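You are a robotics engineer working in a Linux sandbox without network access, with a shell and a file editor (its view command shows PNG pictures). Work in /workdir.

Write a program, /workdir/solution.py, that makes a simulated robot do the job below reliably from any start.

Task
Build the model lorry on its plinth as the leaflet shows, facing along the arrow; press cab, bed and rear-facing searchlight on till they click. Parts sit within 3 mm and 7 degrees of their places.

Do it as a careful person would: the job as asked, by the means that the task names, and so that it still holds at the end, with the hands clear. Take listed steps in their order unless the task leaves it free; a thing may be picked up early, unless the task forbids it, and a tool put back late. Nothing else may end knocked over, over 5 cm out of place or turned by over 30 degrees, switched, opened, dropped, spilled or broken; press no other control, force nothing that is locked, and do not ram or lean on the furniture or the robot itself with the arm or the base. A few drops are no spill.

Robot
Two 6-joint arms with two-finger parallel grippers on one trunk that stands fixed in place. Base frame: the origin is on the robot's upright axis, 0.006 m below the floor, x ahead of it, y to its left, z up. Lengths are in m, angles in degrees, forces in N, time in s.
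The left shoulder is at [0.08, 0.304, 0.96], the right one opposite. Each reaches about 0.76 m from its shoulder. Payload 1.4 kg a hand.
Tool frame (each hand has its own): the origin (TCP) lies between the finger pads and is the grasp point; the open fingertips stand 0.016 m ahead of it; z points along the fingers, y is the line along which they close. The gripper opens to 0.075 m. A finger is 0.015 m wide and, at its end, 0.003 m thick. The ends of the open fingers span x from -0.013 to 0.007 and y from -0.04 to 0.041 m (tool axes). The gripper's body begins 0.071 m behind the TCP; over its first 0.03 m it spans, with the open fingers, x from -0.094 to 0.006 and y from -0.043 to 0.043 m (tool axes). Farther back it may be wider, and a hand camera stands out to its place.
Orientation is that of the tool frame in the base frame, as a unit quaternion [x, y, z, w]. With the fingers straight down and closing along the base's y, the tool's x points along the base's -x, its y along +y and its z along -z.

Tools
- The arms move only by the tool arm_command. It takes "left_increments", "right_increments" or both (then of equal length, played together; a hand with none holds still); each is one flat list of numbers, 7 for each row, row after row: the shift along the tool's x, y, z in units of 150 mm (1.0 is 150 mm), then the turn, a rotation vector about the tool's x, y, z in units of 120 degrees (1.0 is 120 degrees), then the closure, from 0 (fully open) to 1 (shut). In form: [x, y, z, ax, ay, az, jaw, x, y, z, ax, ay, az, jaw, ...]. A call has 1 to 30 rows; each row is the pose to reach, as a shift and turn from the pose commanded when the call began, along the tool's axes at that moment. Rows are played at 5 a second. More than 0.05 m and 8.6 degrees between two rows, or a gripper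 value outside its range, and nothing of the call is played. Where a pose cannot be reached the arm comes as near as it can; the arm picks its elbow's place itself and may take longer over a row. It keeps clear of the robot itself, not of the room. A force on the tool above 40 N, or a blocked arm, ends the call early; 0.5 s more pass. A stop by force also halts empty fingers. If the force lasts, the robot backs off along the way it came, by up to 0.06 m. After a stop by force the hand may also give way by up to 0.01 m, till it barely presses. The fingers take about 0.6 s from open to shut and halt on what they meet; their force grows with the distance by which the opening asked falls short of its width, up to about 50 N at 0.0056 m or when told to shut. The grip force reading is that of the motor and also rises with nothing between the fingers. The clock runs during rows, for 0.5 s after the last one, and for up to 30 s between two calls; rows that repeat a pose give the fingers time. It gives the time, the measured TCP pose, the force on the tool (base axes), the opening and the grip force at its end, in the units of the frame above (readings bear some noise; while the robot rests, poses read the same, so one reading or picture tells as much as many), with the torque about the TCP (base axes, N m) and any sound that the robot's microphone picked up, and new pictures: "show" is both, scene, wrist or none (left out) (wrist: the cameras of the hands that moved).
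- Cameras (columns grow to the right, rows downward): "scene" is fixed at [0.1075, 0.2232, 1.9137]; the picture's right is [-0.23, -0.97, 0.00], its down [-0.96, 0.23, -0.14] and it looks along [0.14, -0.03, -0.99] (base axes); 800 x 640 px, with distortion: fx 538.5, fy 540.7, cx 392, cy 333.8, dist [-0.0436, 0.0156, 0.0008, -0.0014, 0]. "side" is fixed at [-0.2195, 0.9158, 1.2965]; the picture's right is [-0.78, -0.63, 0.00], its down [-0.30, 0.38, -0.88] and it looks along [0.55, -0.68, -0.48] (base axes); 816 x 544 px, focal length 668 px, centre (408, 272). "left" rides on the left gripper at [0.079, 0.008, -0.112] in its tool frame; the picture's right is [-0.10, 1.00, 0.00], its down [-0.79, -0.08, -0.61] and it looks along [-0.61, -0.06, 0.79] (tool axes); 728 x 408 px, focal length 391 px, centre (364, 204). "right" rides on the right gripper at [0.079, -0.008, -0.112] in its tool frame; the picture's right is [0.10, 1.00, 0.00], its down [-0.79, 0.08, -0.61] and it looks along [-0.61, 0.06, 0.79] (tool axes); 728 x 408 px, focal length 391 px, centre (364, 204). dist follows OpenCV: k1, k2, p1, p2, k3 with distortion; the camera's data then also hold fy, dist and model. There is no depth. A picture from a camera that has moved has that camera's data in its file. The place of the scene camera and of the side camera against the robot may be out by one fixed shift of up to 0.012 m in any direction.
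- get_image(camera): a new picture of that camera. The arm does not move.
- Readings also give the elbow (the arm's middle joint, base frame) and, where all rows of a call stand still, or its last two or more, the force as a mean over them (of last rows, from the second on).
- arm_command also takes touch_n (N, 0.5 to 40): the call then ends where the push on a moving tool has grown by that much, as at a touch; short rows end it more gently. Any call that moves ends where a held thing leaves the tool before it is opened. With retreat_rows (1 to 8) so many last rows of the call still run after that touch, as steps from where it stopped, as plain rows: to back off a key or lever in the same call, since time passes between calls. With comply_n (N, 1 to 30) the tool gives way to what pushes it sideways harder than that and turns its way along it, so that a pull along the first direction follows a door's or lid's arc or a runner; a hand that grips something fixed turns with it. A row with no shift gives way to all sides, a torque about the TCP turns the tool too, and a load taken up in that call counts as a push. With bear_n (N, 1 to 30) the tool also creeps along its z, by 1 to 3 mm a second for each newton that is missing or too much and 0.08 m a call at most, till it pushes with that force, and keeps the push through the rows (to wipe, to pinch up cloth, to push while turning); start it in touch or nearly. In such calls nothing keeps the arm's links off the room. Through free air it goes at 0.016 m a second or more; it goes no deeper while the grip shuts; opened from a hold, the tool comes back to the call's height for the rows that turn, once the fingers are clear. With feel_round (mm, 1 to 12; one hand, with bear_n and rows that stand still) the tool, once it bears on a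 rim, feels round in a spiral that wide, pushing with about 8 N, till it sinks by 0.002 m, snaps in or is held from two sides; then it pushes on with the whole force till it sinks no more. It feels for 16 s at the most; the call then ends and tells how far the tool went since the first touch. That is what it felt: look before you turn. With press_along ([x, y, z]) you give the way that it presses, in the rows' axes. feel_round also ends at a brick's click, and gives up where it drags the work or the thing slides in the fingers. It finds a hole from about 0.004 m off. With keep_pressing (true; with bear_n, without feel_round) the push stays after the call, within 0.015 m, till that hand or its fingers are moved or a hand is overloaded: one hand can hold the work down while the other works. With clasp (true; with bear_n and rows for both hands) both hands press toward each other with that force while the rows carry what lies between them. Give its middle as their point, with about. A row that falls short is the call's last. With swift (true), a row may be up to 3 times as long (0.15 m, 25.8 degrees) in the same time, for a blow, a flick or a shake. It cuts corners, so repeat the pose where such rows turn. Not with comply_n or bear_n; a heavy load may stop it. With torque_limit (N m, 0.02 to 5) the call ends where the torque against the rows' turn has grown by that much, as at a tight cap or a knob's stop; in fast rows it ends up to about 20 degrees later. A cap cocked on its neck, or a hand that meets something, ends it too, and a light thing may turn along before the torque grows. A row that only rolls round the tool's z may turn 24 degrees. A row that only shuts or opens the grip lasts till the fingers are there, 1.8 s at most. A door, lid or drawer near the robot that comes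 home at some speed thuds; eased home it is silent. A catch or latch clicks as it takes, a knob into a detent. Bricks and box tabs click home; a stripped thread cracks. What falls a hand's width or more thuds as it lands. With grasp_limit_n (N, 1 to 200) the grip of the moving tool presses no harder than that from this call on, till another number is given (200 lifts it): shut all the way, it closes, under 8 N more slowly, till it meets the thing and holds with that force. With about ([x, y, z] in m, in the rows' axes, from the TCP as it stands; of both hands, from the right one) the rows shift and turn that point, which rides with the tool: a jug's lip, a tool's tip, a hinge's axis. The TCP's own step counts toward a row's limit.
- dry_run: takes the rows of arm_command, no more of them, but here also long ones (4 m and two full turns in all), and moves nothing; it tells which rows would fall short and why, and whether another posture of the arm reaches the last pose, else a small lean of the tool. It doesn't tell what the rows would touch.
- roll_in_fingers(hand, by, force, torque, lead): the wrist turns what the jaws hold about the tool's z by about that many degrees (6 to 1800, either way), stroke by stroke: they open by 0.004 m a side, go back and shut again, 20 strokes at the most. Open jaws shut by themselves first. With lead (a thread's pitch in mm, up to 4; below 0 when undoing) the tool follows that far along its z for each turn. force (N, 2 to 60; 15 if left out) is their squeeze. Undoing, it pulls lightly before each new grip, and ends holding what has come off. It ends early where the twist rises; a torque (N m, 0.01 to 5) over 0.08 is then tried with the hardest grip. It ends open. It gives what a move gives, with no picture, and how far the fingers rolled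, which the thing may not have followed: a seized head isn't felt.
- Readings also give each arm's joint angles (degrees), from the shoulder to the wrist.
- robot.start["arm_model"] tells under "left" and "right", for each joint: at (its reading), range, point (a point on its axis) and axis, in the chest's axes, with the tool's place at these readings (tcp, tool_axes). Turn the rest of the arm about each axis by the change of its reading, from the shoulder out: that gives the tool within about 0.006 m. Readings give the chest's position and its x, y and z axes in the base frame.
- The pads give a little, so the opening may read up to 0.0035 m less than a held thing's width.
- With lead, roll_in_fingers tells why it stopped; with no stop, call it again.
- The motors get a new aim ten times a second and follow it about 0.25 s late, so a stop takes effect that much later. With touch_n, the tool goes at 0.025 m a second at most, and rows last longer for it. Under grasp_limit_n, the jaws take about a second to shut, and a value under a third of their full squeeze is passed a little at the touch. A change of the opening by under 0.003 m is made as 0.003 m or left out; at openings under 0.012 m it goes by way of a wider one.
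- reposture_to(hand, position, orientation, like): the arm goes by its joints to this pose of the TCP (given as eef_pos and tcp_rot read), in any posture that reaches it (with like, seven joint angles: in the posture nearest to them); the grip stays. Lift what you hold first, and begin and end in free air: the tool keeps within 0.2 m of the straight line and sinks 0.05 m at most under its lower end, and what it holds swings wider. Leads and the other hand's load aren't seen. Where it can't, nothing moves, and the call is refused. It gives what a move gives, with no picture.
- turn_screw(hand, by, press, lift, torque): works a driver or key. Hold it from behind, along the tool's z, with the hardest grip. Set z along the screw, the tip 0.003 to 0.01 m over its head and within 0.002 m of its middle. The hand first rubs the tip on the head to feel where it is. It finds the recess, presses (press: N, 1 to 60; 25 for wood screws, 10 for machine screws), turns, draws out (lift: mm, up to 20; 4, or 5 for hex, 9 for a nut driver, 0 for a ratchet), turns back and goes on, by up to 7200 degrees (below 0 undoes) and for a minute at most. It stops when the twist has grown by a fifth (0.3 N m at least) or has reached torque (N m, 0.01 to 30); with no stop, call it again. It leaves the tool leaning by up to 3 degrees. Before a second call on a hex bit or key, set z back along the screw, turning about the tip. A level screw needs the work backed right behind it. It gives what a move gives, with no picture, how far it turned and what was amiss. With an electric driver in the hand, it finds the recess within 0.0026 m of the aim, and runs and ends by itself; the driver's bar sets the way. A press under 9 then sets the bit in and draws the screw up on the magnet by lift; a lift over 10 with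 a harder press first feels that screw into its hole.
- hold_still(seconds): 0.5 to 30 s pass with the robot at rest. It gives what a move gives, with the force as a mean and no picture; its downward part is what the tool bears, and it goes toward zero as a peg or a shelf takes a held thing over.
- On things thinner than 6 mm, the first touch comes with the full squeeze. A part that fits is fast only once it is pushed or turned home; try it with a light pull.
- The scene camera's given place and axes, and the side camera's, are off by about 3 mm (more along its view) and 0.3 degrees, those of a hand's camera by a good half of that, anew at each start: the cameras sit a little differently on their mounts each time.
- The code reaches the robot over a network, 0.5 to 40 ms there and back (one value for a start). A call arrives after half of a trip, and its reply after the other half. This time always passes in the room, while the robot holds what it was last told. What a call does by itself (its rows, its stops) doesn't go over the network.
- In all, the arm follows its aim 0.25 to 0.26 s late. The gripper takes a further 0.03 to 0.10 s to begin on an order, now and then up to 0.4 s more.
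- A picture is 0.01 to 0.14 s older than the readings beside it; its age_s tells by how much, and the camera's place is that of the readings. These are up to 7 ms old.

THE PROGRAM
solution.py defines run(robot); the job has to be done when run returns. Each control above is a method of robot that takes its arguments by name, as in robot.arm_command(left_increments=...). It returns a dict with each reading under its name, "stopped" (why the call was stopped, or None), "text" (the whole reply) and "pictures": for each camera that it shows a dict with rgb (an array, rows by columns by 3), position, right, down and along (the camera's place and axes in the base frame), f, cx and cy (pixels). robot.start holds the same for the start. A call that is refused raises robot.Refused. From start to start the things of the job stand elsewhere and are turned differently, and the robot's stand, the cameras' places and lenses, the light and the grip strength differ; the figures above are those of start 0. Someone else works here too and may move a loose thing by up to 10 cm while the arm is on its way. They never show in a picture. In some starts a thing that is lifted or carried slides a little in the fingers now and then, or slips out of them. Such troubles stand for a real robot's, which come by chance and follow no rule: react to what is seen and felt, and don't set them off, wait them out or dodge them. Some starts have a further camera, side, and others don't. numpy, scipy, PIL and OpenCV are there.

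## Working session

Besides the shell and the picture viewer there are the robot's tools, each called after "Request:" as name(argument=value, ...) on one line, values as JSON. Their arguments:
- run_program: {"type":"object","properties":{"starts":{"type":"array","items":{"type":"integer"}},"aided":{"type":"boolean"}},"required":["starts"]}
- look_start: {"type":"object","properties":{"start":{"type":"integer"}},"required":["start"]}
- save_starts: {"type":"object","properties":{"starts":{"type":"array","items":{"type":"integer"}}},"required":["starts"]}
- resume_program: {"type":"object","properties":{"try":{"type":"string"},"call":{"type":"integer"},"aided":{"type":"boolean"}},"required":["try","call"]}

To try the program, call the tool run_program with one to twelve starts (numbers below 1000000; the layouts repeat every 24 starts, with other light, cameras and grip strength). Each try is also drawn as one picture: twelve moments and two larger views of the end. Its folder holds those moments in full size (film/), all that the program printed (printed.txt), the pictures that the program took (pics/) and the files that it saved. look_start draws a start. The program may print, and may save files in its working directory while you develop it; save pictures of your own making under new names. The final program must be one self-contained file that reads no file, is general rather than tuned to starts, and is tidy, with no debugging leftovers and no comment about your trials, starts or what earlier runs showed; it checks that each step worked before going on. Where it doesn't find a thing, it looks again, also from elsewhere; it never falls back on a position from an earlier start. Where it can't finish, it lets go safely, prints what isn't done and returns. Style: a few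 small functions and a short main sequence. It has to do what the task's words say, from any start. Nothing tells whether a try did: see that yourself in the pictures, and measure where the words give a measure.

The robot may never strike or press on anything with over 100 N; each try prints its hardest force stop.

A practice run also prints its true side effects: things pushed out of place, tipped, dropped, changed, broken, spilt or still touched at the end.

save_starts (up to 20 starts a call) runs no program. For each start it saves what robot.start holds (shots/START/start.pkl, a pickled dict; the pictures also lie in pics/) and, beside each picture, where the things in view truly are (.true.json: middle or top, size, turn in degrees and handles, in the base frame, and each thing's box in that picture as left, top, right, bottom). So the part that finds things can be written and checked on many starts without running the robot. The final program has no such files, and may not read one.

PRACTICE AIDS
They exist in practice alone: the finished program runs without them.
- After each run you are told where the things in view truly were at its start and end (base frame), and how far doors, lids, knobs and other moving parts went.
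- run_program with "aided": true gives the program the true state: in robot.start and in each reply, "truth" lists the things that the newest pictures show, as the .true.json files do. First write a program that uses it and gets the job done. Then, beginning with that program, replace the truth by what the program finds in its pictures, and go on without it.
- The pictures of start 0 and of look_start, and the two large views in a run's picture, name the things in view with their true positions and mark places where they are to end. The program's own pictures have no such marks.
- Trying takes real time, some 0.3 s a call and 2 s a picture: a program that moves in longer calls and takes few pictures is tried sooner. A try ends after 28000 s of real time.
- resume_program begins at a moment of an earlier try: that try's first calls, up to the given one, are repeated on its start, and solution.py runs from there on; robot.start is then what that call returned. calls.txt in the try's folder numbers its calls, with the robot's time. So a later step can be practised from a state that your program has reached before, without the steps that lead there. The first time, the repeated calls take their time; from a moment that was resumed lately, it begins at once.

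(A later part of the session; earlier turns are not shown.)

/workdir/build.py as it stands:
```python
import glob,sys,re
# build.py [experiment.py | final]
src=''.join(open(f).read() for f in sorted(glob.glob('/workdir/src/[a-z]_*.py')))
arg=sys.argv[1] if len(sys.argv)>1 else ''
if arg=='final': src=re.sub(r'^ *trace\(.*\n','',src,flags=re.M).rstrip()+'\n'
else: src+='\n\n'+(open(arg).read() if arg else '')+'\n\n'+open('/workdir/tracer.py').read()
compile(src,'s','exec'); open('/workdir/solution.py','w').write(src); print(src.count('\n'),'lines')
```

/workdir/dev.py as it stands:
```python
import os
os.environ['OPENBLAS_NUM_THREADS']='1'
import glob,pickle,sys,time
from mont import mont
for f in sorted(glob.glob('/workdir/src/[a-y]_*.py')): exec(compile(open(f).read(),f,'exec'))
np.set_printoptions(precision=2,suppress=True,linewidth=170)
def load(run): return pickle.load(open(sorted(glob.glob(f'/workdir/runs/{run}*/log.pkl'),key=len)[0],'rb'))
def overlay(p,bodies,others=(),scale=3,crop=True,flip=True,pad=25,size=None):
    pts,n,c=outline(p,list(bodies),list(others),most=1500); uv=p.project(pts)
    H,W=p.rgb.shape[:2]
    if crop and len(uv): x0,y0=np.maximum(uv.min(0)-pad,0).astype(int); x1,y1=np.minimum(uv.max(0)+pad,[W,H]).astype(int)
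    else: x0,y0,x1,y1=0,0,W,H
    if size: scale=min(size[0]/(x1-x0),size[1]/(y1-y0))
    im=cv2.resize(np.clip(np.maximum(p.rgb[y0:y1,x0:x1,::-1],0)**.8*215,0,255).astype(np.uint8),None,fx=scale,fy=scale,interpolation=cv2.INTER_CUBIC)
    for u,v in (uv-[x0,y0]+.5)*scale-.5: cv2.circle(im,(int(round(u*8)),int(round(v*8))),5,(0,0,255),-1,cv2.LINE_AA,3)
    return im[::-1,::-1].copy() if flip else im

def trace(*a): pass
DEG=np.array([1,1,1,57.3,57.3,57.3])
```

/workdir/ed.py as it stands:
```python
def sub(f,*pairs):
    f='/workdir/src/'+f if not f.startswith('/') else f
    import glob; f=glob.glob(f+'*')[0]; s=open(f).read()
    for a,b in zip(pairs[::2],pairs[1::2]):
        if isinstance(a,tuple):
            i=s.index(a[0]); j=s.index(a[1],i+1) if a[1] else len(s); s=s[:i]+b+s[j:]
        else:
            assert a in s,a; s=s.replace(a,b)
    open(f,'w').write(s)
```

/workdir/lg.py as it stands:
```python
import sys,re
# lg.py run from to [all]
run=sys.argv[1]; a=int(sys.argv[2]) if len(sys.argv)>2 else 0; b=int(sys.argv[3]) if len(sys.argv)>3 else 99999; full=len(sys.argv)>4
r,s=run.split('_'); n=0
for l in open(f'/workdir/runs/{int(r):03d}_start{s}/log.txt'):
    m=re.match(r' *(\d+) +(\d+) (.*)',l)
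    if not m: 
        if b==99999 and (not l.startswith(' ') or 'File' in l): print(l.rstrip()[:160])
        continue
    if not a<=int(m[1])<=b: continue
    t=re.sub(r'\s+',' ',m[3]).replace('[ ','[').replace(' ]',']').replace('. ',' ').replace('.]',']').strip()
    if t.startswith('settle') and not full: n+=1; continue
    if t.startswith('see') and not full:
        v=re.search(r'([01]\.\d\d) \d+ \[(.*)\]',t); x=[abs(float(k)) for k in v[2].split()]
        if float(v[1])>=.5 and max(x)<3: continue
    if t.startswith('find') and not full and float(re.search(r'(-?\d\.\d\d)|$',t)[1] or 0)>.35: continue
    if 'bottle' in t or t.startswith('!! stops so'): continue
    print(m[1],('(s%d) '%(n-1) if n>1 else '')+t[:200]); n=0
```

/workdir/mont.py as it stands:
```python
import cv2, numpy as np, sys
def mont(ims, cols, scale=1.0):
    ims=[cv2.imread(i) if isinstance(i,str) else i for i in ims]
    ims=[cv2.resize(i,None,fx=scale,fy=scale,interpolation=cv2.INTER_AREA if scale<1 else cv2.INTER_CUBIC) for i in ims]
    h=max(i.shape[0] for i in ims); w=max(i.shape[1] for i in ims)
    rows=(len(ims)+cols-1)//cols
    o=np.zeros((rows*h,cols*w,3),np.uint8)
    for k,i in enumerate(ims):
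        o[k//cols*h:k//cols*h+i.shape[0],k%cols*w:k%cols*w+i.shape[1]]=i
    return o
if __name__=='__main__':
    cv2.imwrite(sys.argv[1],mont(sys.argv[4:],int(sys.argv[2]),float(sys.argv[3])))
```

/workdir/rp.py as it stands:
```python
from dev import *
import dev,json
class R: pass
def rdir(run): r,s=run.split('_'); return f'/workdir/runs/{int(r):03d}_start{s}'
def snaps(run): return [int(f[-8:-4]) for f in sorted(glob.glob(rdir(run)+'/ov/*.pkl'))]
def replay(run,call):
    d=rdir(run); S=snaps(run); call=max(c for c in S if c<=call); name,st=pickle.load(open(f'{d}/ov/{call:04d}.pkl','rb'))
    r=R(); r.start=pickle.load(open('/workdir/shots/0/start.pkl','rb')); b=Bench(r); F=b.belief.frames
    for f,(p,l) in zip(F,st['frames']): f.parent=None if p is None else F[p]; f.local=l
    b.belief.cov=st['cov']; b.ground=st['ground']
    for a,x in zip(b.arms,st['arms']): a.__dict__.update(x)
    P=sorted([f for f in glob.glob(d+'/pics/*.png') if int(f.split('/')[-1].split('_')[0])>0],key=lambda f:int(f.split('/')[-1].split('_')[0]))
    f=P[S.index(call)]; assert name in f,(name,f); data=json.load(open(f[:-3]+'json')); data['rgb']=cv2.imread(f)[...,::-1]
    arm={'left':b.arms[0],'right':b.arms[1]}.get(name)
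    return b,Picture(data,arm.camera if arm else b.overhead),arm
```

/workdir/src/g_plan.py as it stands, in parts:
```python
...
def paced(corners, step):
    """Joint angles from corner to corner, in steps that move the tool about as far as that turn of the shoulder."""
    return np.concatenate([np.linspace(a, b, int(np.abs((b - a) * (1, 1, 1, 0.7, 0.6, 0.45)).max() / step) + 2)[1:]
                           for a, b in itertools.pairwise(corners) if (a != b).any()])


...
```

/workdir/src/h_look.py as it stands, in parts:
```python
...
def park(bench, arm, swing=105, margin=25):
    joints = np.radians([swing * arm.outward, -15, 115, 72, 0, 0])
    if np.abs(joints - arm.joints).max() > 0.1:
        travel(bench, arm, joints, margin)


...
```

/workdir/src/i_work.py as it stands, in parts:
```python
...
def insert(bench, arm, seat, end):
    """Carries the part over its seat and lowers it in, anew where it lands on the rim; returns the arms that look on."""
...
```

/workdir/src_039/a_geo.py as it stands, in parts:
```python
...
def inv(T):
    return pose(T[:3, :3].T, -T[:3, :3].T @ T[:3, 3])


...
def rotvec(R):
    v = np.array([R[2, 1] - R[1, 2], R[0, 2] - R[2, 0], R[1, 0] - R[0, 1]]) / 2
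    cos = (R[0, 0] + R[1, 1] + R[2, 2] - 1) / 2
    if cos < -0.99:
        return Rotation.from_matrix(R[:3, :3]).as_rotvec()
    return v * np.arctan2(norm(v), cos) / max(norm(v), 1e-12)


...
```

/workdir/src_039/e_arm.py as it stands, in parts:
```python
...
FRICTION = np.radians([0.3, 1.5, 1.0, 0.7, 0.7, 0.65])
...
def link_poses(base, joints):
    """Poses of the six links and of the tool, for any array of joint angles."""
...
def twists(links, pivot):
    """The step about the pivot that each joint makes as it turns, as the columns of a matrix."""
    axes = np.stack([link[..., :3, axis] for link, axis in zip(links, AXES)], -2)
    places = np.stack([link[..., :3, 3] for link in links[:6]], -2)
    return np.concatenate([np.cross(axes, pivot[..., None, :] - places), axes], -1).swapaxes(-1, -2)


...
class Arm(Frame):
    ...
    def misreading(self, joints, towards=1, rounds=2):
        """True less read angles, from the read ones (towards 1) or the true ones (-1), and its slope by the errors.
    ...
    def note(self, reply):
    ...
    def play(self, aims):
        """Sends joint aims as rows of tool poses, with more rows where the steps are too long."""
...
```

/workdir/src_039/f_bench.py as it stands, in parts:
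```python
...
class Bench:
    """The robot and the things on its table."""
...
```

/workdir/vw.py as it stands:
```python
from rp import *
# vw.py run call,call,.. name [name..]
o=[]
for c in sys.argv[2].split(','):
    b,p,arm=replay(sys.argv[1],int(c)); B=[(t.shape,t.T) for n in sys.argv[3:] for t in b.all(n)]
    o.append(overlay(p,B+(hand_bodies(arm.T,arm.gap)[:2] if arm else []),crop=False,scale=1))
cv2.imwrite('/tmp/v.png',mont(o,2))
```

```bash
cd /workdir && python3 lg.py 40_600006 745 763 all | cut -c1-130 | head -30; grep -m6 "!! dry" runs/040_start600006/log.txt | sed 's/row 1, 2, 3.*30 (/.../' | cut -c1-400 | tail -3;  python3 lg.py 40_51 856 882 all | cut -c1-130 | head -48; grep -m2 "!! dry" runs/040_start51/log.txt | cut -c1-400; python3 - <<'E'
import pickle,numpy as np
np.set_printoptions(precision=1,suppress=True,linewidth=200)
for r,a,b in (('600006',752,767),('51',872,883)):
    for m in pickle.load(open(f'runs/040_start{r}/data.pkl','rb')):
        if len(m)==8 and a<=m[0]<=b: print(m[0],m[1][0],np.degrees(m[2]),np.degrees(m[3]-m[2]),m[4][:3])
E
sed -n 1,16p src/e_arm.py
```

```text
745 find r slotted block 0.49 0.32 0.31 [588.5 -167.8 734.6] [-0 -0 1]
745 doubted
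745 see r slotted block 0.69 521 [1.9 1.5 -2.2 -0.2 -1.2 -0.3]
745 find r tail board 0.35 0.33 [633.6 -150.4 753.5] [0 1 -0]
745 see r tail board 0.91 106 [1.1 -0.4 2.1 -0.8 4.3 -0.5]
745 PLAN tail board 17.9 [('r', 5, 0)]
748 see r slotted block 0.57 703 [-0.6 2.6 -1 0.5 -0.1 0.6]
748 see r tail board 0.93 160 [1.3 1.1 -0 -0.5 5.6 0.4]
748 settle [0.3 2.1 0.6 3 0.3 -0.1]
749 settle [0.1 6.4 -2.2 1.6 -0.2 -0.1]
750 settle [0.4 10.2 -4.1 0.3 -0.1 -0.2]
751 settle [0.5 11.1 -4.5 -0.2 -0.1 -0.1]
752 settle [0.5 12.2 -4.4 -0.7 -0 -0.1]
753 settle [0.3 13.5 -4.9 -1 -0 -0]
754 settle [0.6 9.9 -4.1 -0.1 0.1 -0]
755 settle [-0.1 13.4 -5.3 -0.9 -0.2 0]
756 settle [0.3 2.6 -0.4 1.3 0 -0]
757 settle [-0.1 12.3 -4.1 -0.8 -0.1 0]
759 doubted
759 see r slotted block 0.58 560 [-14.8 -0.8 -5.5 0.5 -0.1 0.2]
759 see r tail board 0.18 168 [-6.1 4 -3.1 0.1 -0.4 0]
759 TROUBLE the tail board is not where it was
763 !! dry right hand would fall short: row 1 (row 1: the arm can't take that pose from this posture; short by 0.016 m and 1.0 deg
763 TROUBLE the right arm would not get there
763 !! dry right hand would fall short: row 1 (row 1: the arm can't take that pose from this posture; short by 0.025 m and 1.0 deg
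763 !! dry right hand would fall short: row 1 (row 1: the arm can't take that pose from this posture; short by 0.032 m and 2.0 deg
 764 1772   !! dry right hand would fall short: row 12, 13, 14, 15, 16, 17, 18, 19 (row 12: the arm can't take that pose from this posture; short by 0.008 m and 1.0 degrees; no clear posture reaches the last pose from h
 764 1772   !! dry right hand would fall short: ...row 1: the arm can't take that pose from this posture; s
 765 1774   !! dry right hand would fall short: ...row 1: the arm can't take that pose from this posture; s
856 settle [2.7 2.8 -5 0.2 -0.3 0.2]
857 settle [0.5 0.7 -3.5 -0.1 -0.1 0.2]
858 settle [1.6 1.6 -3.5 -0 -0.2 -0.1]
859 settle [1.5 1.6 -1.1 -0.2 -0 -0.1]
860 settle [0 0.1 -4.1 -0.1 -0.1 -0.1]
861 settle [3.3 3.3 -5.4 0.2 -0.3 -0.1]
862 settle [-0.4 -0.1 -0.2 -0.4 0.1 -0.1]
863 see l tail board 0.88 150 [-0 -0 0.1 0 -0 0]
863 see l bed 0.66 385 [0.2 -0 0.2 0 0 0.1]
864 see r bed 0.75 540 [-0 0.2 -0.1 0 0 -0]
864 doubted
864 see r tail board 0.60 101 [2.2 -1.1 3.5 -0.1 -0.7 -0]
864 settle [0.8 1.3 -1.7 -0.1 0.1 -0.1]
865 settle [3.2 3.4 -6.2 0.4 -0.3 -0.1]
866 settle [2.9 3.3 -5.1 0.3 -0.2 -0.1]
867 settle [3 3.3 -4.7 0.2 -0.2 -0.1]
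868 settle [3.6 3.7 -6.7 0.4 -0.3 -0.1]
869 settle [-0.4 -0.4 -0.7 -0.5 0.3 -0.1]
870 see l tail board 0.77 149 [-0.9 -0.1 -0.8 -0.1 0.1 -0]
870 see l bed 0.56 432 [2.1 -0.2 2.2 0.8 -0 0]
871 see r bed 0.72 529 [-0.3 0.2 -0 -0 -0 -0.1]
871 doubted
871 see r tail board 0.77 120 [-1 -0.9 -2.3 -0.2 0 0.2]
871 settle [0.6 -2.3 0.8 -0.6 -0.2 -0.4]
872 settle [0.4 -0 -2.9 -0.1 -0.3 0]
873 settle [2.3 2.9 -5.2 0.4 -0.6 0.3]
874 settle [1.3 1.5 -4 0.1 -0.4 -0]
875 settle [0.2 0.1 -3.2 -0.1 -0.3 -0.1]
876 settle [0.7 2.3 -2.2 -0.1 -0.3 -0.2]
877 settle [-2.4 2.3 -5.7 0.2 -0.5 -0.4]
878 settle [0.1 0.7 -3.8 -0.2 -0.6 0.2]
879 settle [-1.1 -0.7 -0.8 -0.6 -0.3 -0.1]
880 settle [1.3 1.6 -3.3 -0.2 -0.6 -0]
881 settle [0.4 0.9 -3.6 -0.2 -0.6 -0.1]
882 settle [0 0.4 -3.3 -0.3 -0.6 -0.1]
882 !! dry left hand would fall short: row 1 (row 1: the arm can't take that pose from this posture; short by 0.007 m and 1.0 degr
882 TROUBLE the left arm would not get there
882 !! dry left hand would fall short: row 1, 2 (row 1: the arm can't take that pose from this posture; short by 0.004 m and 0.0 d
882 TROUBLE the left arm would not get there
882 !! dry left hand would fall short: row 1, 2 (row 1: the arm can't take that pose from this posture; short by 0.004 m and 0.0 d
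882 TROUBLE the left arm would not get there
882 !! dry left hand would fall short: row 1, 2 (row 1: the arm can't take that pose from this posture; short by 0.004 m and 0.0 d
882 TROUBLE the left arm would not get there
882 !! dry left hand would fall short: row 1, 2 (row 1: the arm can't take that pose from this posture; short by 0.004 m and 0.0 d
882 TROUBLE the left arm would not get there
882 !! dry left hand would fall short: row 1, 2 (row 1: the arm can't take that pose from this posture; short by 0.004 m and 0.0 d
882 TROUBLE the left arm would not get there
882 !! dry left hand would fall short: row 1, 2 (row 1: the arm can't take that pose from this posture; short by 0.004 m and 0.0 d
 882 2588   !! dry left hand would fall short: row 1 (row 1: the arm can't take that pose from this posture; short by 0.007 m and 1.0 degrees; another posture of the arm reaches the last pose)
 882 2588   !! dry left hand would fall short: row 1, 2 (row 1: the arm can't take that pose from this posture; short by 0.004 m and 0.0 degrees; no clear posture reaches the last pose from here; it does with the tool t
752 r [ 9.9 79.1 24.9 70.3  0.7 94.4] [0.2 1.2 0.5 0.4 0.2 0.1] [-5.3 -1.4  1.9]
753 r [10.  81.3 20.4 73.1  0.8 94.4] [0.1 1.  1.2 0.8 0.  0.1] [-5.6 -1.3  3.8]
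754 r [ 9.9 78.5 25.3 69.2  1.1 94.4] [ 0.2 -0.7 -1.1  0.6 -0.   0. ] [-1.6  0.5 -1.5]
755 r [ 9.9 81.7 19.6 73.1  0.5 94.3] [ 0.2  0.2  2.5 -0.1  0.4  0.1] [-4.2 -1.7  0.3]
756 r [10.  77.3 23.4 69.4  1.1 94.5] [ 0.1  0.9 -0.   0.4  0.   0. ] [-0.5  1.   1.6]
757 r [ 9.9 81.4 18.7 73.8  0.7 94.3] [-0.  -0.6  1.4 -0.6  0.1  0.1] [-2.2 -0.1 -0.2]
758 r [ 9.8 81.1 19.  72.5  1.2 94.7] [-0.1 -3.2  3.6 -2.1 -0.1 -0.2] [ 4.4  0.8 -1.9]
760 l [106.1 -15.1 113.6  71.7   0.9   2.9] [-0.1 -0.  -0.1 -0.   0.  -0. ] [ 0.5 -1.1 -1.2]
761 l [105.9 -15.1 107.9  77.4   0.9   2.8] [-0.1  0.  -0.  -0.   0.1 -0. ] [-0.2 -0.6 -1.3]
762 r [ 9.9 80.5 18.  73.1  1.3 94.7] [ 0.   0.7  1.2 -0.4 -0.   0. ] [-3.5 -0.7  1.9]
763 r [ 9.9 80.4 18.2 73.2  1.3 94.7] [ 0.   0.8  1.  -0.4  0.   0.1] [-1.8 -0.8  0. ]
764 r [ 9.9 80.4 18.2 73.2  1.3 94.7] [-115.6  -64.6   35.8   10.3   -2.3  -98. ] [-0.9  0.   0.6]
765 l [106.9 -15.5 113.6  71.7   1.    3.7] [-0.2  0.1  0.2 -0.4  0.  -0.4] [ 0.  -0.5 -0.7]
766 l [106.9 -15.5 113.6  71.7   0.9   3.6] [-0.1  0.  -0.1  0.   0.1  0. ] [-0.2 -2.  -1.9]
767 l [106.7 -14.9 107.6  77.5   0.9   3.6] [-0.1 -0.6  0.3 -0.1  0.  -0.1] [ 0.2  0.2 -0.2]
872 l [-29.   65.9  28.3  77.8  -1.8 -32.8] [ 0.2 -0.8  2.3 -1.5 -0.2  0.2] [ 3.2 -1.1  0.5]
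873 l [-28.9  65.8  27.2  77.7  -1.8 -32.4] [ 0.1 -0.5  3.2 -1.2 -0.2  0.1] [-7.2  3.4 -0.3]
874 l [-28.9  66.1  27.3  78.1  -1.8 -32.9] [ 0.2 -0.9  3.2 -1.5 -0.2  0.2] [-2.5  2.  -0.2]
875 l [-28.9  66.2  27.6  78.2  -1.8 -32.9] [ 0.2 -0.7  2.4 -1.4 -0.2  0.3] [-1.6  1.  -0.1]
876 l [-29.   67.2  25.8  78.8  -1.8 -32.9] [ 0.2 -1.6  4.  -2.  -0.1  0.3] [ 0.9 -0.1  1.6]
877 l [-29.   68.3  20.8  81.5  -1.6 -32.9] [ 0.2 -1.8  6.5 -3.1 -0.   0.2] [-5.4  3.5  0.9]
878 l [-29.   71.2  15.8  84.   -0.9 -32.4] [ 0.2 -3.5  8.6 -4.2 -0.2  0.1] [-0.6  1.1 -0.1]
879 l [-29.   70.1  19.6  82.5  -0.9 -32.7] [ 0.2  0.5 -1.2  0.2 -0.2  0.2] [ 1.4 -1.1 -0.5]
880 l [-29.   70.1  18.2  82.7  -0.9 -32.7] [ 0.2 -0.7  2.4 -1.  -0.2  0.3] [-3.1  2.4  0.1]
881 l [-29.   71.   16.2  83.8  -0.9 -32.7] [ 0.2 -1.5  4.3 -2.1 -0.2  0.3] [-1.3  1.7 -1. ]
882 l [-29.   70.9  16.6  83.7  -0.9 -32.7] [ 0.2 -0.5  2.1 -1.1 -0.2  0.2] [-1.2  1.   1. ]
883 l [-28.7  65.2  31.4  75.2  -0.7 -32.7] [ 0.4 -1.   2.2 -1.6 -0.3  0.1] [-8.9  4.1 -1.8]
# ---------------------------------------------------------------- the arms

LIMITS = np.radians([[-148, -88, 14, -88, -88, -118], [148, 118, 175, 88, 88, 118]])
AXES = (2, 1, 1, 1, 0, 2)
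LINKS = np.array([(0, 0, 0), (20, 0, 0), (0, 0, 264), (-60, 0, 245), (0, 0, 74), (0, 0, 0)], float)
TCP = np.array([44, 0, 166.4])
LINK_WEIGHTS = (14, 10, 4.5, 4, 7.5)
STIFFNESS = np.array([80, 80, 80, 10, 10, 10]) * 1000.0
BACKLASH = np.radians([0.14, 0.02, 0.02, 0.05, 0.05, 0.04])
GIVE = np.array([0.05, 0.04, 0.04, 0.06, 0.06, 0.05])
FRICTION = np.radians([0.3, 1.5, 1.0, 0.7, 0.7, 0.65])
SCATTER = np.radians([0.1, 0.4, 0.25, 0.15, 0.15, 0.15])
FINGER_SECTIONS = [(16, (-7, 5), 3), (0, (-17, 6), 7), (-28, (-38, 7), 12), (-55, (-90, 8), 22), (-69, (-98, 8), 23)]
FINGERS = [Shape([Solid([(x, s * y, z) for z, xs, thick in ends for x in xs for y in (0, thick)], BLACK)
                  for ends in zip(FINGER_SECTIONS, FINGER_SECTIONS[1:])]) for s in (1, -1)]
HAND = Shape([box((-94, 8), both(48), (-84, -63), BLACK), lathe([(30, -197), (30, -84)], BLACK, shift(-44), 8),
```

```bash
cd /workdir && cat > t34.py <<'E'
from dev import *
def rad(j): b=j[2]+np.arctan2(-60,245); return np.sqrt(264**2+252.24**2+2*264*252.24*np.cos(b))
for f in sorted(glob.glob('runs/0%s_start*/data.pkl'%sys.argv[1])):
    M=[m for m in pickle.load(open(f,'rb')) if len(m)==8]
    for side in ('left','right'):
        A=np.array([(m[0],np.degrees(m[2][2]),rad(m[2])-rad(m[3])) for m in M if m[1]==side and np.degrees(m[2][2])<55])
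        if len(A): print(f[14:-9],side[0],'min elbow %.0f'%A[:,1].min(),' '.join('%d:%.1f(%.0f)'%(k*100,np.median(A[A[:,0]//100==k,2]),np.median(A[A[:,0]//100==k,1])) for k in range(13) if (A[:,0]//100==k).sum()>4))
E
python3 t34.py 40; python3 t34.py 39; grep -l reposture runs/*/solution.py | head -3; grep -n "!!" runs/040_start51/log.txt | head -3 | cut -c1-200
```

```text
1046 l min elbow 45 100:-0.5(53) 600:-0.1(47) 900:-0.5(53)
1046 r min elbow 44 700:-0.2(50)
133 l min elbow 29 300:0.1(41) 500:0.1(54) 600:0.2(47) 700:-0.0(50) 800:-0.2(42) 900:-0.1(49)
133 r min elbow 22 300:0.2(43) 400:0.6(36) 500:0.2(34)
14 l min elbow 44 100:0.2(54) 600:-0.4(45)
14 r min elbow 34 400:-0.1(50) 600:-0.2(49) 700:0.1(52)
27 l min elbow 29 0:-0.1(43) 100:-0.2(54) 200:-0.2(50) 600:-0.1(40)
27 r min elbow 23 400:-0.2(43) 500:-0.2(37) 700:0.0(35) 800:0.1(47) 900:0.3(41)
3 l min elbow 26 0:-0.1(50) 100:-0.1(52) 500:0.5(54) 700:1.2(33) 800:1.0(34)
3 r min elbow 37 
51 l min elbow 15 0:-0.3(52) 100:-0.3(51) 300:0.3(42) 500:0.2(54) 800:1.7(28)
51 r min elbow 38 
600006 r min elbow 18 200:-0.3(46) 400:-0.0(38) 500:0.1(38) 600:-0.0(49) 700:0.2(32)
634 l min elbow 41 200:-0.2(44) 300:0.2(44)
634 r min elbow 23 300:0.2(51) 400:-0.4(49)
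1010 l min elbow 33 200:-0.9(42) 400:0.1(54) 500:-0.4(51) 700:-0.6(44)
1010 r min elbow 26 300:-0.2(50) 400:-0.0(40) 500:-0.1(39) 600:-0.4(53) 800:-0.3(40) 900:-0.5(44) 1000:-0.5(44)
14 l min elbow 53 
14 r min elbow 41 0:0.2(52) 400:0.7(52) 500:1.0(50) 600:0.5(50) 700:-0.4(51) 800:-0.5(50)
27 l min elbow 10 100:-0.1(55) 200:-0.2(52) 500:-0.2(53) 600:-0.1(22) 700:-0.1(24)
27 r min elbow 24 400:-0.2(42) 500:-0.3(39) 600:-0.2(41) 800:-0.0(40) 900:0.0(44) 1000:0.4(42)
3 l min elbow 38 0:-0.4(52) 100:-0.7(52) 200:-0.2(41) 500:-0.0(54)
3 r min elbow 50 
312002 l min elbow 37 200:-0.1(47) 500:-0.0(54) 600:-0.1(43) 700:-0.6(49)
312002 r min elbow 22 300:-0.2(48) 400:-0.5(39) 500:-0.5(39) 600:-0.4(50) 700:0.1(36) 800:-0.0(40) 900:-0.1(47)
456003 l min elbow 29 100:-0.4(54) 200:-0.4(50) 600:-0.5(36) 900:-0.1(47)
456003 r min elbow 23 400:-0.3(44) 500:-0.1(37) 700:-0.1(42) 800:-0.1(41) 900:-0.2(43)
528005 l min elbow 42 0:-0.2(51) 100:-0.2(52)
528005 r min elbow 43 300:-0.1(51) 400:-0.4(50)
82 l min elbow 32 400:-0.2(44) 500:-0.2(48) 600:-0.5(50) 700:-0.2(48) 800:-0.2(40) 900:0.2(40)
82 r min elbow 17 1000:1.6(41) 1100:0.1(31)
449: 447  746   !! heard: snap
544: 549  904   !! heard: snap
613: 632 1499   !! stopped in row 6 (right hand): the held thing left the tool; the commanded pose is now the measured one
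```

```bash
cd /workdir && tail -n 130 runs/040_start600006/calls.txt | grep -v dry_run | tail -12 | cut -c1-100; cat > exp_rep.py <<'E'
def run(robot):
    np.set_printoptions(precision=2,suppress=True,linewidth=200)
    side='right'; base=np.array([60,-300,960.]); mirror=np.array([1,1,1,1,1,1])
    def J(r): return np.radians(np.array(r[side+'_joint angles'])[[0,1,3,4,5,6]]-(0,0,0,0,90,0))*mirror
    def go(j):
        T=link_poses(base,j)[-1]; d=np.degrees(j*mirror)
        try: r=robot.reposture_to(hand=side,position=(T[:3,3]/1000).tolist(),orientation=Rotation.from_matrix(T[:3,:3]).as_quat().tolist(),like=[d[0],d[1],0,d[2],d[3],d[4]+90,d[5]])
        except robot.Refused as e: print('refused',e); return robot.hold_still(seconds=0.5)
        print('aim',np.degrees(j),'read-aim',np.degrees(J(r)-j),r['time'],[l for l in r['text'].split('\n') if not l.startswith(('time','left_','right_','chest'))]); return r
    r=robot.hold_still(seconds=0.5); j=J(r); print(np.degrees(j),r['time'])
    j=j+np.radians([0,-9,14,-5,0,0]); r=go(j); r=go(j)
    j2=j+np.radians([0,-6,3,0,0,0]); T=inv(link_poses(base,j)[-1])@link_poses(base,j2)[-1]
    o={side+'_increments':list(np.r_[T[:3,3]/300,np.degrees(rotvec(T))/240,0])+list(np.r_[T[:3,3]/150,np.degrees(rotvec(T))/120,0])}
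    print(robot.dry_run(**o)['text']); r=robot.arm_command(**o); print(np.degrees(J(r)-j2))
    r=go(j2); r=go(j2+np.radians([0,-20,30,0,0,0]))
E
cat src/a_geo.py src/b_parts.py src/c_vision.py src/d_frames.py src/e_arm.py exp_rep.py > solution.py
```

```text
1276 1446.7 s arm_command
1278 1447.8 s arm_command
1280 1449.2 s arm_command
1281 1449.2 s get_image
1283 1451.0 s arm_command
1285 1453.2 s arm_command
1287 1454.3 s arm_command
1289 1456.3 s arm_command
1294 1457.2 s arm_command
1298 1458.7 s arm_command
1304 1460.1 s arm_command
1306 1462.1 s arm_command
```

Request:
resume_program(try="040_start600006", call=1294)

```text
start 600006: the program ran to its end; ended at 1463 s after 7 calls; force stops 0; side effects: none; picture: runs/041_start600006/film.png
truly, at the start (base frame, m): wheel axle middle [0.425, 0.297, 0.756], turned -167.0 degrees; wheel axle middle [0.526, 0.339, 0.756], turned -178.0 degrees; wheel axle middle [0.503, 0.553, 0.756], turned 25.0 degrees; lorry chassis middle [0.258, 0.356, 0.752], turned -84.0 degrees; model radiator middle [0.455, -0.369, 0.755], turned 50.0 degrees; lorry bonnet middle [0.374, -0.393, 0.753], turned -178.0 degrees; spare wheel middle [0.337, 0.044, 0.742], turned 66.0 degrees; side board middle [0.607, -0.167, 0.757], turned -86.0 degrees; side board middle [0.643, -0.165, 0.757], turned -86.0 degrees; tail board middle [0.679, -0.162, 0.757], turned -86.0 degrees; lorry cab middle [0.429, -0.253, 0.759], turned 99.0 degrees; lorry bed middle [0.304, -0.267, 0.76], turned 31.0 degrees; searchlight middle [0.571, -0.273, 0.753], turned 13.0 degrees
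truly, at the end (base frame, m): wheel axle middle [0.438, 0.128, 0.77], turned 95.0 degrees; wheel axle middle [0.452, -0.035, 0.77], turned 95.0 degrees; wheel axle middle [0.448, 0.012, 0.77], turned -85.0 degrees; lorry chassis middle [0.444, 0.056, 0.782], turned -85.0 degrees; model radiator middle [0.436, 0.158, 0.81], turned -86.0 degrees; lorry bonnet middle [0.438, 0.125, 0.808], turned -85.0 degrees; spare wheel middle [0.45, -0.027, 0.814], turned 73.0 degrees; side board middle [0.489, -0.004, 0.82], turned -86.0 degrees; side board middle [0.409, -0.01, 0.82], turned 94.0 degrees; tail board middle [0.612, -0.164, 0.757], turned -83.0 degrees; lorry cab middle [0.442, 0.08, 0.823], turned -86.0 degrees; lorry bed middle [0.449, -0.009, 0.815], turned -86.0 degrees; searchlight middle [0.571, -0.273, 0.753], turned 13.0 degrees; slotted block middle [0.578, -0.168, 0.743], turned -83.0 degrees; leaflet middle [0.719, 0.158, 0.868], turned -76.0 degrees; paint bottle middle [0.845, -0.418, 0.806], turned -85.0 degrees
[ 9.9 80.4 18.2 73.2  1.3 94.7] 1458.2
aim [ 9.9 71.4 32.2 68.2  1.3 94.7] read-aim [ 0.   1.5 -0.9  1.3  0.   0. ] 1459.1 []
aim [ 9.9 71.4 32.2 68.2  1.3 94.7] read-aim [ 0.   1.1 -0.3  0.3  0.   0. ] 1459.8 []
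every row is in reach
[ 0.  -0.1  2.1 -1.   0.   0. ]
aim [ 9.9 65.4 35.2 68.2  1.3 94.7] read-aim [-0.1 -0.2  1.3 -0.9  0.   0. ] 1461.5 []
aim [ 9.9 45.4 65.2 68.2  1.3 94.7] read-aim [ 0.   0.8 -1.   0.3  0.   0. ] 1462.5 []
```

```bash
cd /workdir && cat > t35.py <<'E'
from dev import *
np.set_printoptions(precision=2)
def rad(j): b=j[2]+np.arctan2(-60,245); return np.sqrt(264**2+252.24**2+2*264*252.24*np.cos(b))
for run in sys.argv[1:]:
    r,s,side=run.split('_'); M=[m for m in pickle.load(open(f'runs/0{r}_start{s}/data.pkl','rb')) if len(m)==8 and m[1][0]==side]
    base=np.array([60,300 if side=='l' else -300,960.]); print(run,np.degrees(M[0][2]))
    for k in range(0,1100,150):
        A=[m for m in M if k<=m[0]<k+150 and np.abs(m[2]-m[3]).max()<0.06]
        if len(A)<15: continue
        H=np.concatenate([np.linalg.inv(twists(link_poses(base,m[2]),base+(400,0,-150)))/FRICTION[:,None] for m in A]); y=np.concatenate([(m[2]-m[3]-np.radians([0,.25,.15,0,0,0]))/FRICTION for m in A])
        print(k,len(A),np.linalg.lstsq(H,y,rcond=None)[0]*DEG)
E
python3 t35.py 40_51_l 40_3_l 39_3_l 39_82_r 40_600006_r
```

```text
40_51_l [-5.49 -0.03 97.19 82.81 -0.6  -5.39]
0 70 [-0.74  0.12 -0.48 -0.02  0.21 -0.01]
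150 76 [-0.23  0.16  0.7   0.05  0.07 -0.04]
300 27 [ 0.7  -0.22  1.08  0.08 -0.04 -0.09]
450 60 [ 0.26 -0.25  1.29  0.1  -0.02 -0.11]
600 56 [-0.13 -2.48  1.16  0.01  0.22 -0.15]
750 82 [-2.46 -0.96 -0.6   0.16  0.61 -0.14]
40_3_l [12.83 13.89 94.19 71.9  -0.6  13.78]
0 72 [-0.52  0.22 -0.95 -0.02  0.21  0.03]
150 79 [-0.49  0.55 -0.54  0.03  0.23  0.02]
300 30 [ 0.44 -0.    0.43  0.    0.07  0.02]
450 66 [ 0.31  0.01  0.1   0.13  0.08 -0.04]
600 52 [-0.07  0.78 -0.61  0.16  0.21 -0.04]
750 62 [0.27 0.35 0.25 0.25 0.14 0.  ]
900 26 [0.65 0.29 1.09 0.17 0.03 0.02]
39_3_l [12.83 13.89 94.19 71.9  -0.6  13.78]
0 73 [-0.62  0.33 -1.03  0.    0.2   0.02]
150 77 [-0.54  0.03 -0.77 -0.03  0.13  0.06]
300 35 [-0.18  0.27  0.19  0.14  0.09 -0.03]
450 71 [ 0.18 -0.24  0.82  0.02  0.04  0.01]
600 54 [ 1.22 -2.39  3.12 -0.01 -0.06 -0.02]
750 100 [-0.78 -1.68  1.63 -0.15  0.35  0.13]
900 49 [-0.24 -2.94  0.63 -0.1   0.13 -0.17]
39_82_r [-25.23   6.26 101.87  72.18   0.51 -24.58]
0 31 [-0.2  -0.35  0.26 -0.21 -0.02  0.07]
150 23 [ 0.31  1.77  1.18  0.12 -0.11  0.21]
300 68 [-0.88  0.28 -1.54  0.18  0.32 -0.02]
450 38 [ 0.08  0.46 -0.2   0.04  0.03  0.09]
600 17 [ 1.72 -0.5   0.97 -0.32 -0.14  0.07]
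750 59 [ 1.18 -0.83  0.12 -0.04  0.04 -0.16]
900 38 [ 1.67 -1.55  0.45 -0.38 -0.04 -0.06]
1050 95 [-0.47 -1.46 -0.62 -0.13  0.29 -0.04]
40_600006_r [-27.52   6.38  90.06  83.51   0.52 -26.71]
0 33 [ 0.32 -0.29  0.11 -0.17  0.02  0.05]
150 40 [ 0.81 -0.25  0.17 -0.02 -0.06  0.07]
300 59 [ 0.9  -0.42  0.38 -0.14 -0.02  0.03]
450 89 [ 0.8  -0.38  0.79 -0.03 -0.05  0.05]
600 84 [ 0.16 -0.19  0.17  0.03  0.12  0.09]
```

```bash
cd /workdir && cat > /tmp/x.py <<'E'
from ed import sub
sub('e_','''        mirror = np.array([-self.outward, 1, 1, 1, -self.outward, -self.outward])
        read = np.radians(get("joint angles")[[0, 1, 3, 4, 5, 6]] - (0, 0, 0, 0, 90, 0)) * mirror
''','''        read = np.radians(np.delete(get("joint angles"), 2) - READ_AT_ZERO) * self.mirror
''','''        self.base = np.array([60, 300 * self.outward, 960.0])
''','''        self.base = np.array([60, 300 * self.outward, 960.0])
        self.mirror = np.array([-self.outward, 1, 1, 1, -self.outward, -self.outward])
''','''AXES = (2, 1, 1, 1, 0, 2)
''','''AXES = (2, 1, 1, 1, 0, 2)
READ_AT_ZERO = (0, 0, 0, 0, 90, 0)
''','''    def lead(self, reads, ahead):''','''    def aim_afresh(self):
        """Gives the joints an aim outright, where rows only add to the last one; an elbow near full stretch bends a little."""
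        aim = self.read + self.bias + max(0.55 - self.read[2], 0) * np.array([0, -0.65, 1, -0.35, 0, 0])
        tool, like = link_poses(self.base, aim)[-1], np.insert(np.degrees(aim * self.mirror) + READ_AT_ZERO, 2, 0)
        reply = self.robot.reposture_to(hand=self.side, position=(tool[:3, 3] / 1000).tolist(), like=like.tolist(),
                                        orientation=Rotation.from_matrix(tool[:3, :3]).as_quat().tolist())
        self.aim = aim
        self.note(reply)

    def lead(self, reads, ahead):''')
E
python3 - < /tmp/x.py; cat > exp_rep.py <<'E'
def rad(j): b=j[2]+np.arctan2(-60,245); return np.sqrt(264**2+252.24**2+2*264*252.24*np.cos(b))
def run(robot):
    b=Bench(robot); a=b.arms[0]; park(b,b.arms[1]); j=np.radians([-29,50,28,80,0,-33]); rnd=np.random.default_rng(0)
    def probe(t):
        o=[]
        for s in (1,-1):
            a.play(paced([a.aim,j+s*np.radians([1,3,4,2,2,2]),j],.06)); a.play([j]*2); o.append(np.r_[np.degrees(a.read-j),rad(a.read)-rad(j)])
        print(t,np.mean(o,0).round(2).tolist())
    probe('start')
    for n in range(3):
        for k in range(30): a.lead([j+rnd.normal(size=6)*.015],a.friction)
        probe('small')
    for k in range(4): park(b,a); a.play(paced([a.aim,j],.08))
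    probe('large'); a.aim_afresh(); probe('afresh far'); park(b,a); a.aim_afresh(); probe('afresh park'); park(b,a); a.aim_afresh(); probe('afresh park')
    j=np.radians([-29,54,21,83,0,-33]); probe('21')
    for n in range(2):
        for k in range(20): a.lead([j+rnd.normal(size=6)*.015],a.friction)
        probe('small')
E
python3 build.py exp_rep.py
```

```text
2324 lines
```

Request:
run_program(starts=[51])

```text
start 51: the program ran to its end; ended at 302 s after 389 calls; force stops 0; side effects: none; picture: runs/042_start51/film.png
truly, at the start (base frame, m): wheel axle middle [0.319, 0.488, 0.759], turned 99.0 degrees; wheel axle middle [0.605, 0.239, 0.759], turned -158.0 degrees; wheel axle middle [0.508, 0.607, 0.759], turned -90.0 degrees; lorry chassis middle [0.322, 0.323, 0.755], turned 86.0 degrees; model radiator middle [0.466, -0.178, 0.758], turned -79.0 degrees; lorry bonnet middle [0.364, 0.138, 0.756], turned -122.0 degrees; spare wheel middle [0.499, 0.489, 0.745], turned 117.0 degrees; side board middle [0.63, -0.062, 0.76], turned -66.0 degrees; side board middle [0.663, -0.048, 0.76], turned -66.0 degrees; tail board middle [0.696, -0.033, 0.76], turned -66.0 degrees; lorry cab middle [0.391, -0.299, 0.761], turned -85.0 degrees; lorry bed middle [0.322, -0.126, 0.763], turned 92.0 degrees; searchlight middle [0.656, -0.225, 0.755], turned -21.0 degrees
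truly, at the end (base frame, m): wheel axle middle [0.319, 0.488, 0.759], turned 99.0 degrees; wheel axle middle [0.605, 0.239, 0.759], turned -158.0 degrees; wheel axle middle [0.508, 0.607, 0.759], turned -90.0 degrees; lorry chassis middle [0.322, 0.323, 0.755], turned 86.0 degrees; model radiator middle [0.466, -0.178, 0.758], turned -79.0 degrees; lorry bonnet middle [0.364, 0.138, 0.756], turned -122.0 degrees; spare wheel middle [0.499, 0.489, 0.745], turned 117.0 degrees; side board middle [0.63, -0.062, 0.76], turned -66.0 degrees; side board middle [0.663, -0.048, 0.76], turned -66.0 degrees; tail board middle [0.696, -0.033, 0.76], turned -66.0 degrees; lorry cab middle [0.391, -0.299, 0.761], turned -85.0 degrees; lorry bed middle [0.322, -0.126, 0.763], turned 92.0 degrees; searchlight middle [0.656, -0.225, 0.755], turned -21.0 degrees; slotted block middle [0.663, -0.048, 0.746], turned -66.0 degrees; leaflet middle [0.772, 0.262, 0.87], turned -85.0 degrees
start [0.07, 0.55, -0.35, 0.11, 0.12, -0.01, 0.15]
small [0.06, 1.01, -0.1, 0.35, 0.01, -0.04, 0.04]
small [0.15, -0.36, 1.06, -0.22, 0.09, 0.0, -0.61]
small [-0.02, -0.51, 1.47, -0.92, -0.01, 0.01, -0.86]
large [0.12, 0.21, -1.84, 0.65, 0.12, 0.19, 0.9]
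afresh far [-0.1, -0.4, 0.14, -0.07, -0.01, 0.05, -0.08]
afresh park [0.04, 0.7, 0.13, -0.18, 0.03, -0.14, -0.07]
afresh park [0.07, 0.55, 1.32, -0.32, -0.01, 0.05, -0.77]
21 [0.03, -1.47, 3.61, -2.06, -0.04, -0.12, -1.29]
small [0.07, -0.77, 1.68, -0.76, 0.03, -0.14, -0.55]
small [0.07, 0.6, -2.69, 1.02, -0.07, 0.03, 0.62]
```

```bash
cd /workdir && cat > t36.py <<'E'
from rp import *
np.set_printoptions(precision=1)
for run,c,side,a0,a1 in (('40_600006',748,'right',746,759),('40_51',871,'left',874,880)):
    b,p,_=replay(run,c); arm=b.arms[side=='right']; print(arm.errors[12:]*DEG,np.degrees(arm.errors[:6]))
    for m in pickle.load(open(rdir(run)+'/data.pkl','rb')):
        if len(m)==8 and a0<=m[0]<=a1 and m[1]==side:
            mis=arm.misreading(m[2])[0]; back=m[2]+mis-arm.misreading(m[2]+mis,-1)[0]
            print(m[0],np.degrees(m[2][:3]),np.degrees(mis),link_poses(arm.base,m[2]+mis)[-1][:3,3],link_poses(arm.base,m[2])[-1][:3,3],np.degrees(back[2]).round(1))
E
python3 t36.py; python3 vw.py 40_600006 748,759 "tail board" "slotted block"
```

```text
[ 1.6  0.6  0.7 -0.2 -0.7 -0.1] [-0.1  0.4  0.3  0.1 -0.8 -1.3]
746 [11.2 50.3 68. ] [-0.1  0.3 -0.4  0.8 -0.5 -1.4] [ 550.  -193.3  822.1] [ 551.4 -192.9  823.2] 68.0
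747 [10.  67.9 41.5] [-0.1  0.7 -1.2  1.3 -0.5 -1.4] [ 616.3 -162.2  798.6] [ 619.  -162.1  800.2] 41.5
749 [ 9.6 71.8 36.9] [-0.1  0.9 -1.6  1.4 -0.4 -1.4] [ 610.7 -162.6  783.1] [ 613.2 -162.5  784.4] 36.9
750 [ 9.9 75.3 32.1] [-0.1  1.2 -2.1  1.7 -0.4 -1.3] [ 605.  -162.   771.5] [ 607.3 -161.9  772.6] 32.1
751 [ 9.8 77.2 28.8] [-0.1  1.5 -2.8  2.  -0.4 -1.3] [ 603.5 -163.1  769. ] [ 605.7 -162.9  770.1] 28.8
752 [ 9.9 79.1 24.9] [-0.1  2.3 -4.4  2.8 -0.4 -1.3] [ 601.2 -162.9  768.8] [ 603.3 -162.8  769.8] 24.6
753 [10.  81.3 20.4] [-0.1  4.6 -8.6  4.9 -0.5 -1.3] [ 599.1 -162.5  766.2] [ 602.8 -162.6  769.6] 20.3
754 [ 9.9 78.5 25.3] [-0.1  2.2 -4.2  2.7 -0.4 -1.3] [ 606.4 -163.3  772.9] [ 608.7 -163.2  774. ] 25.0
755 [ 9.9 81.7 19.6] [-0.1  4.7 -8.5  4.8 -0.6 -1.3] [ 599.8 -161.8  764.5] [ 604.4 -162.1  769.7] 19.6
756 [10.  77.3 23.4] [-0.1  2.9 -5.7  3.5 -0.4 -1.3] [ 616.  -160.2  793.1] [ 618.4 -160.2  794.5] 22.9
757 [ 9.9 81.4 18.7] [-0.1  4.7 -8.5  4.8 -0.6 -1.3] [ 601.2 -162.4  770.7] [ 606.1 -162.6  776.1] 18.7
758 [ 9.8 81.1 19. ] [-0.1  4.7 -8.5  4.9 -0.6 -1.3] [ 607.4 -163.1  773. ] [ 612.3 -163.4  778.6] 19.0
[ 3.7 -0.7  1.1 -0.2 -0.8 -0.6] [-0.4  0.1  0.7  0.3 -3.2 -1.4]
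874 [-28.9  66.1  27.3] [-0.9  4.3 -8.3  5.  -3.4 -1.3] [496.9  38.7 866.7] [496.3  37.6 868.4] 27.3
875 [-28.9  66.2  27.6] [-0.9  4.3 -8.4  5.  -3.4 -1.3] [495.4  39.3 864.9] [494.7  38.3 866.3] 27.6
876 [-29.   67.2  25.8] [-0.8  4.4 -8.3  4.9 -3.4 -1.3] [496.8  39.1 862.9] [496.4  37.1 866. ] 25.8
877 [-29.   68.3  20.8] [-0.6  4.8 -8.2  4.9 -3.3 -1.4] [498.   39.7 870.1] [498.6  35.2 877.2] 20.8
878 [-29.   71.2  15.8] [-0.5  4.8 -8.2  4.9 -3.3 -1.4] [496.1  38.6 866.2] [498.   33.1 874.2] 15.8
879 [-29.   70.1  19.6] [-0.5  4.8 -8.2  4.9 -3.3 -1.4] [493.9  39.6 860.3] [494.8  34.7 867.9] 19.6
880 [-29.   70.1  18.2] [-0.5  4.8 -8.2  4.9 -3.3 -1.4] [496.5  38.1 865.3] [497.8  33.  873.2] 18.2
```

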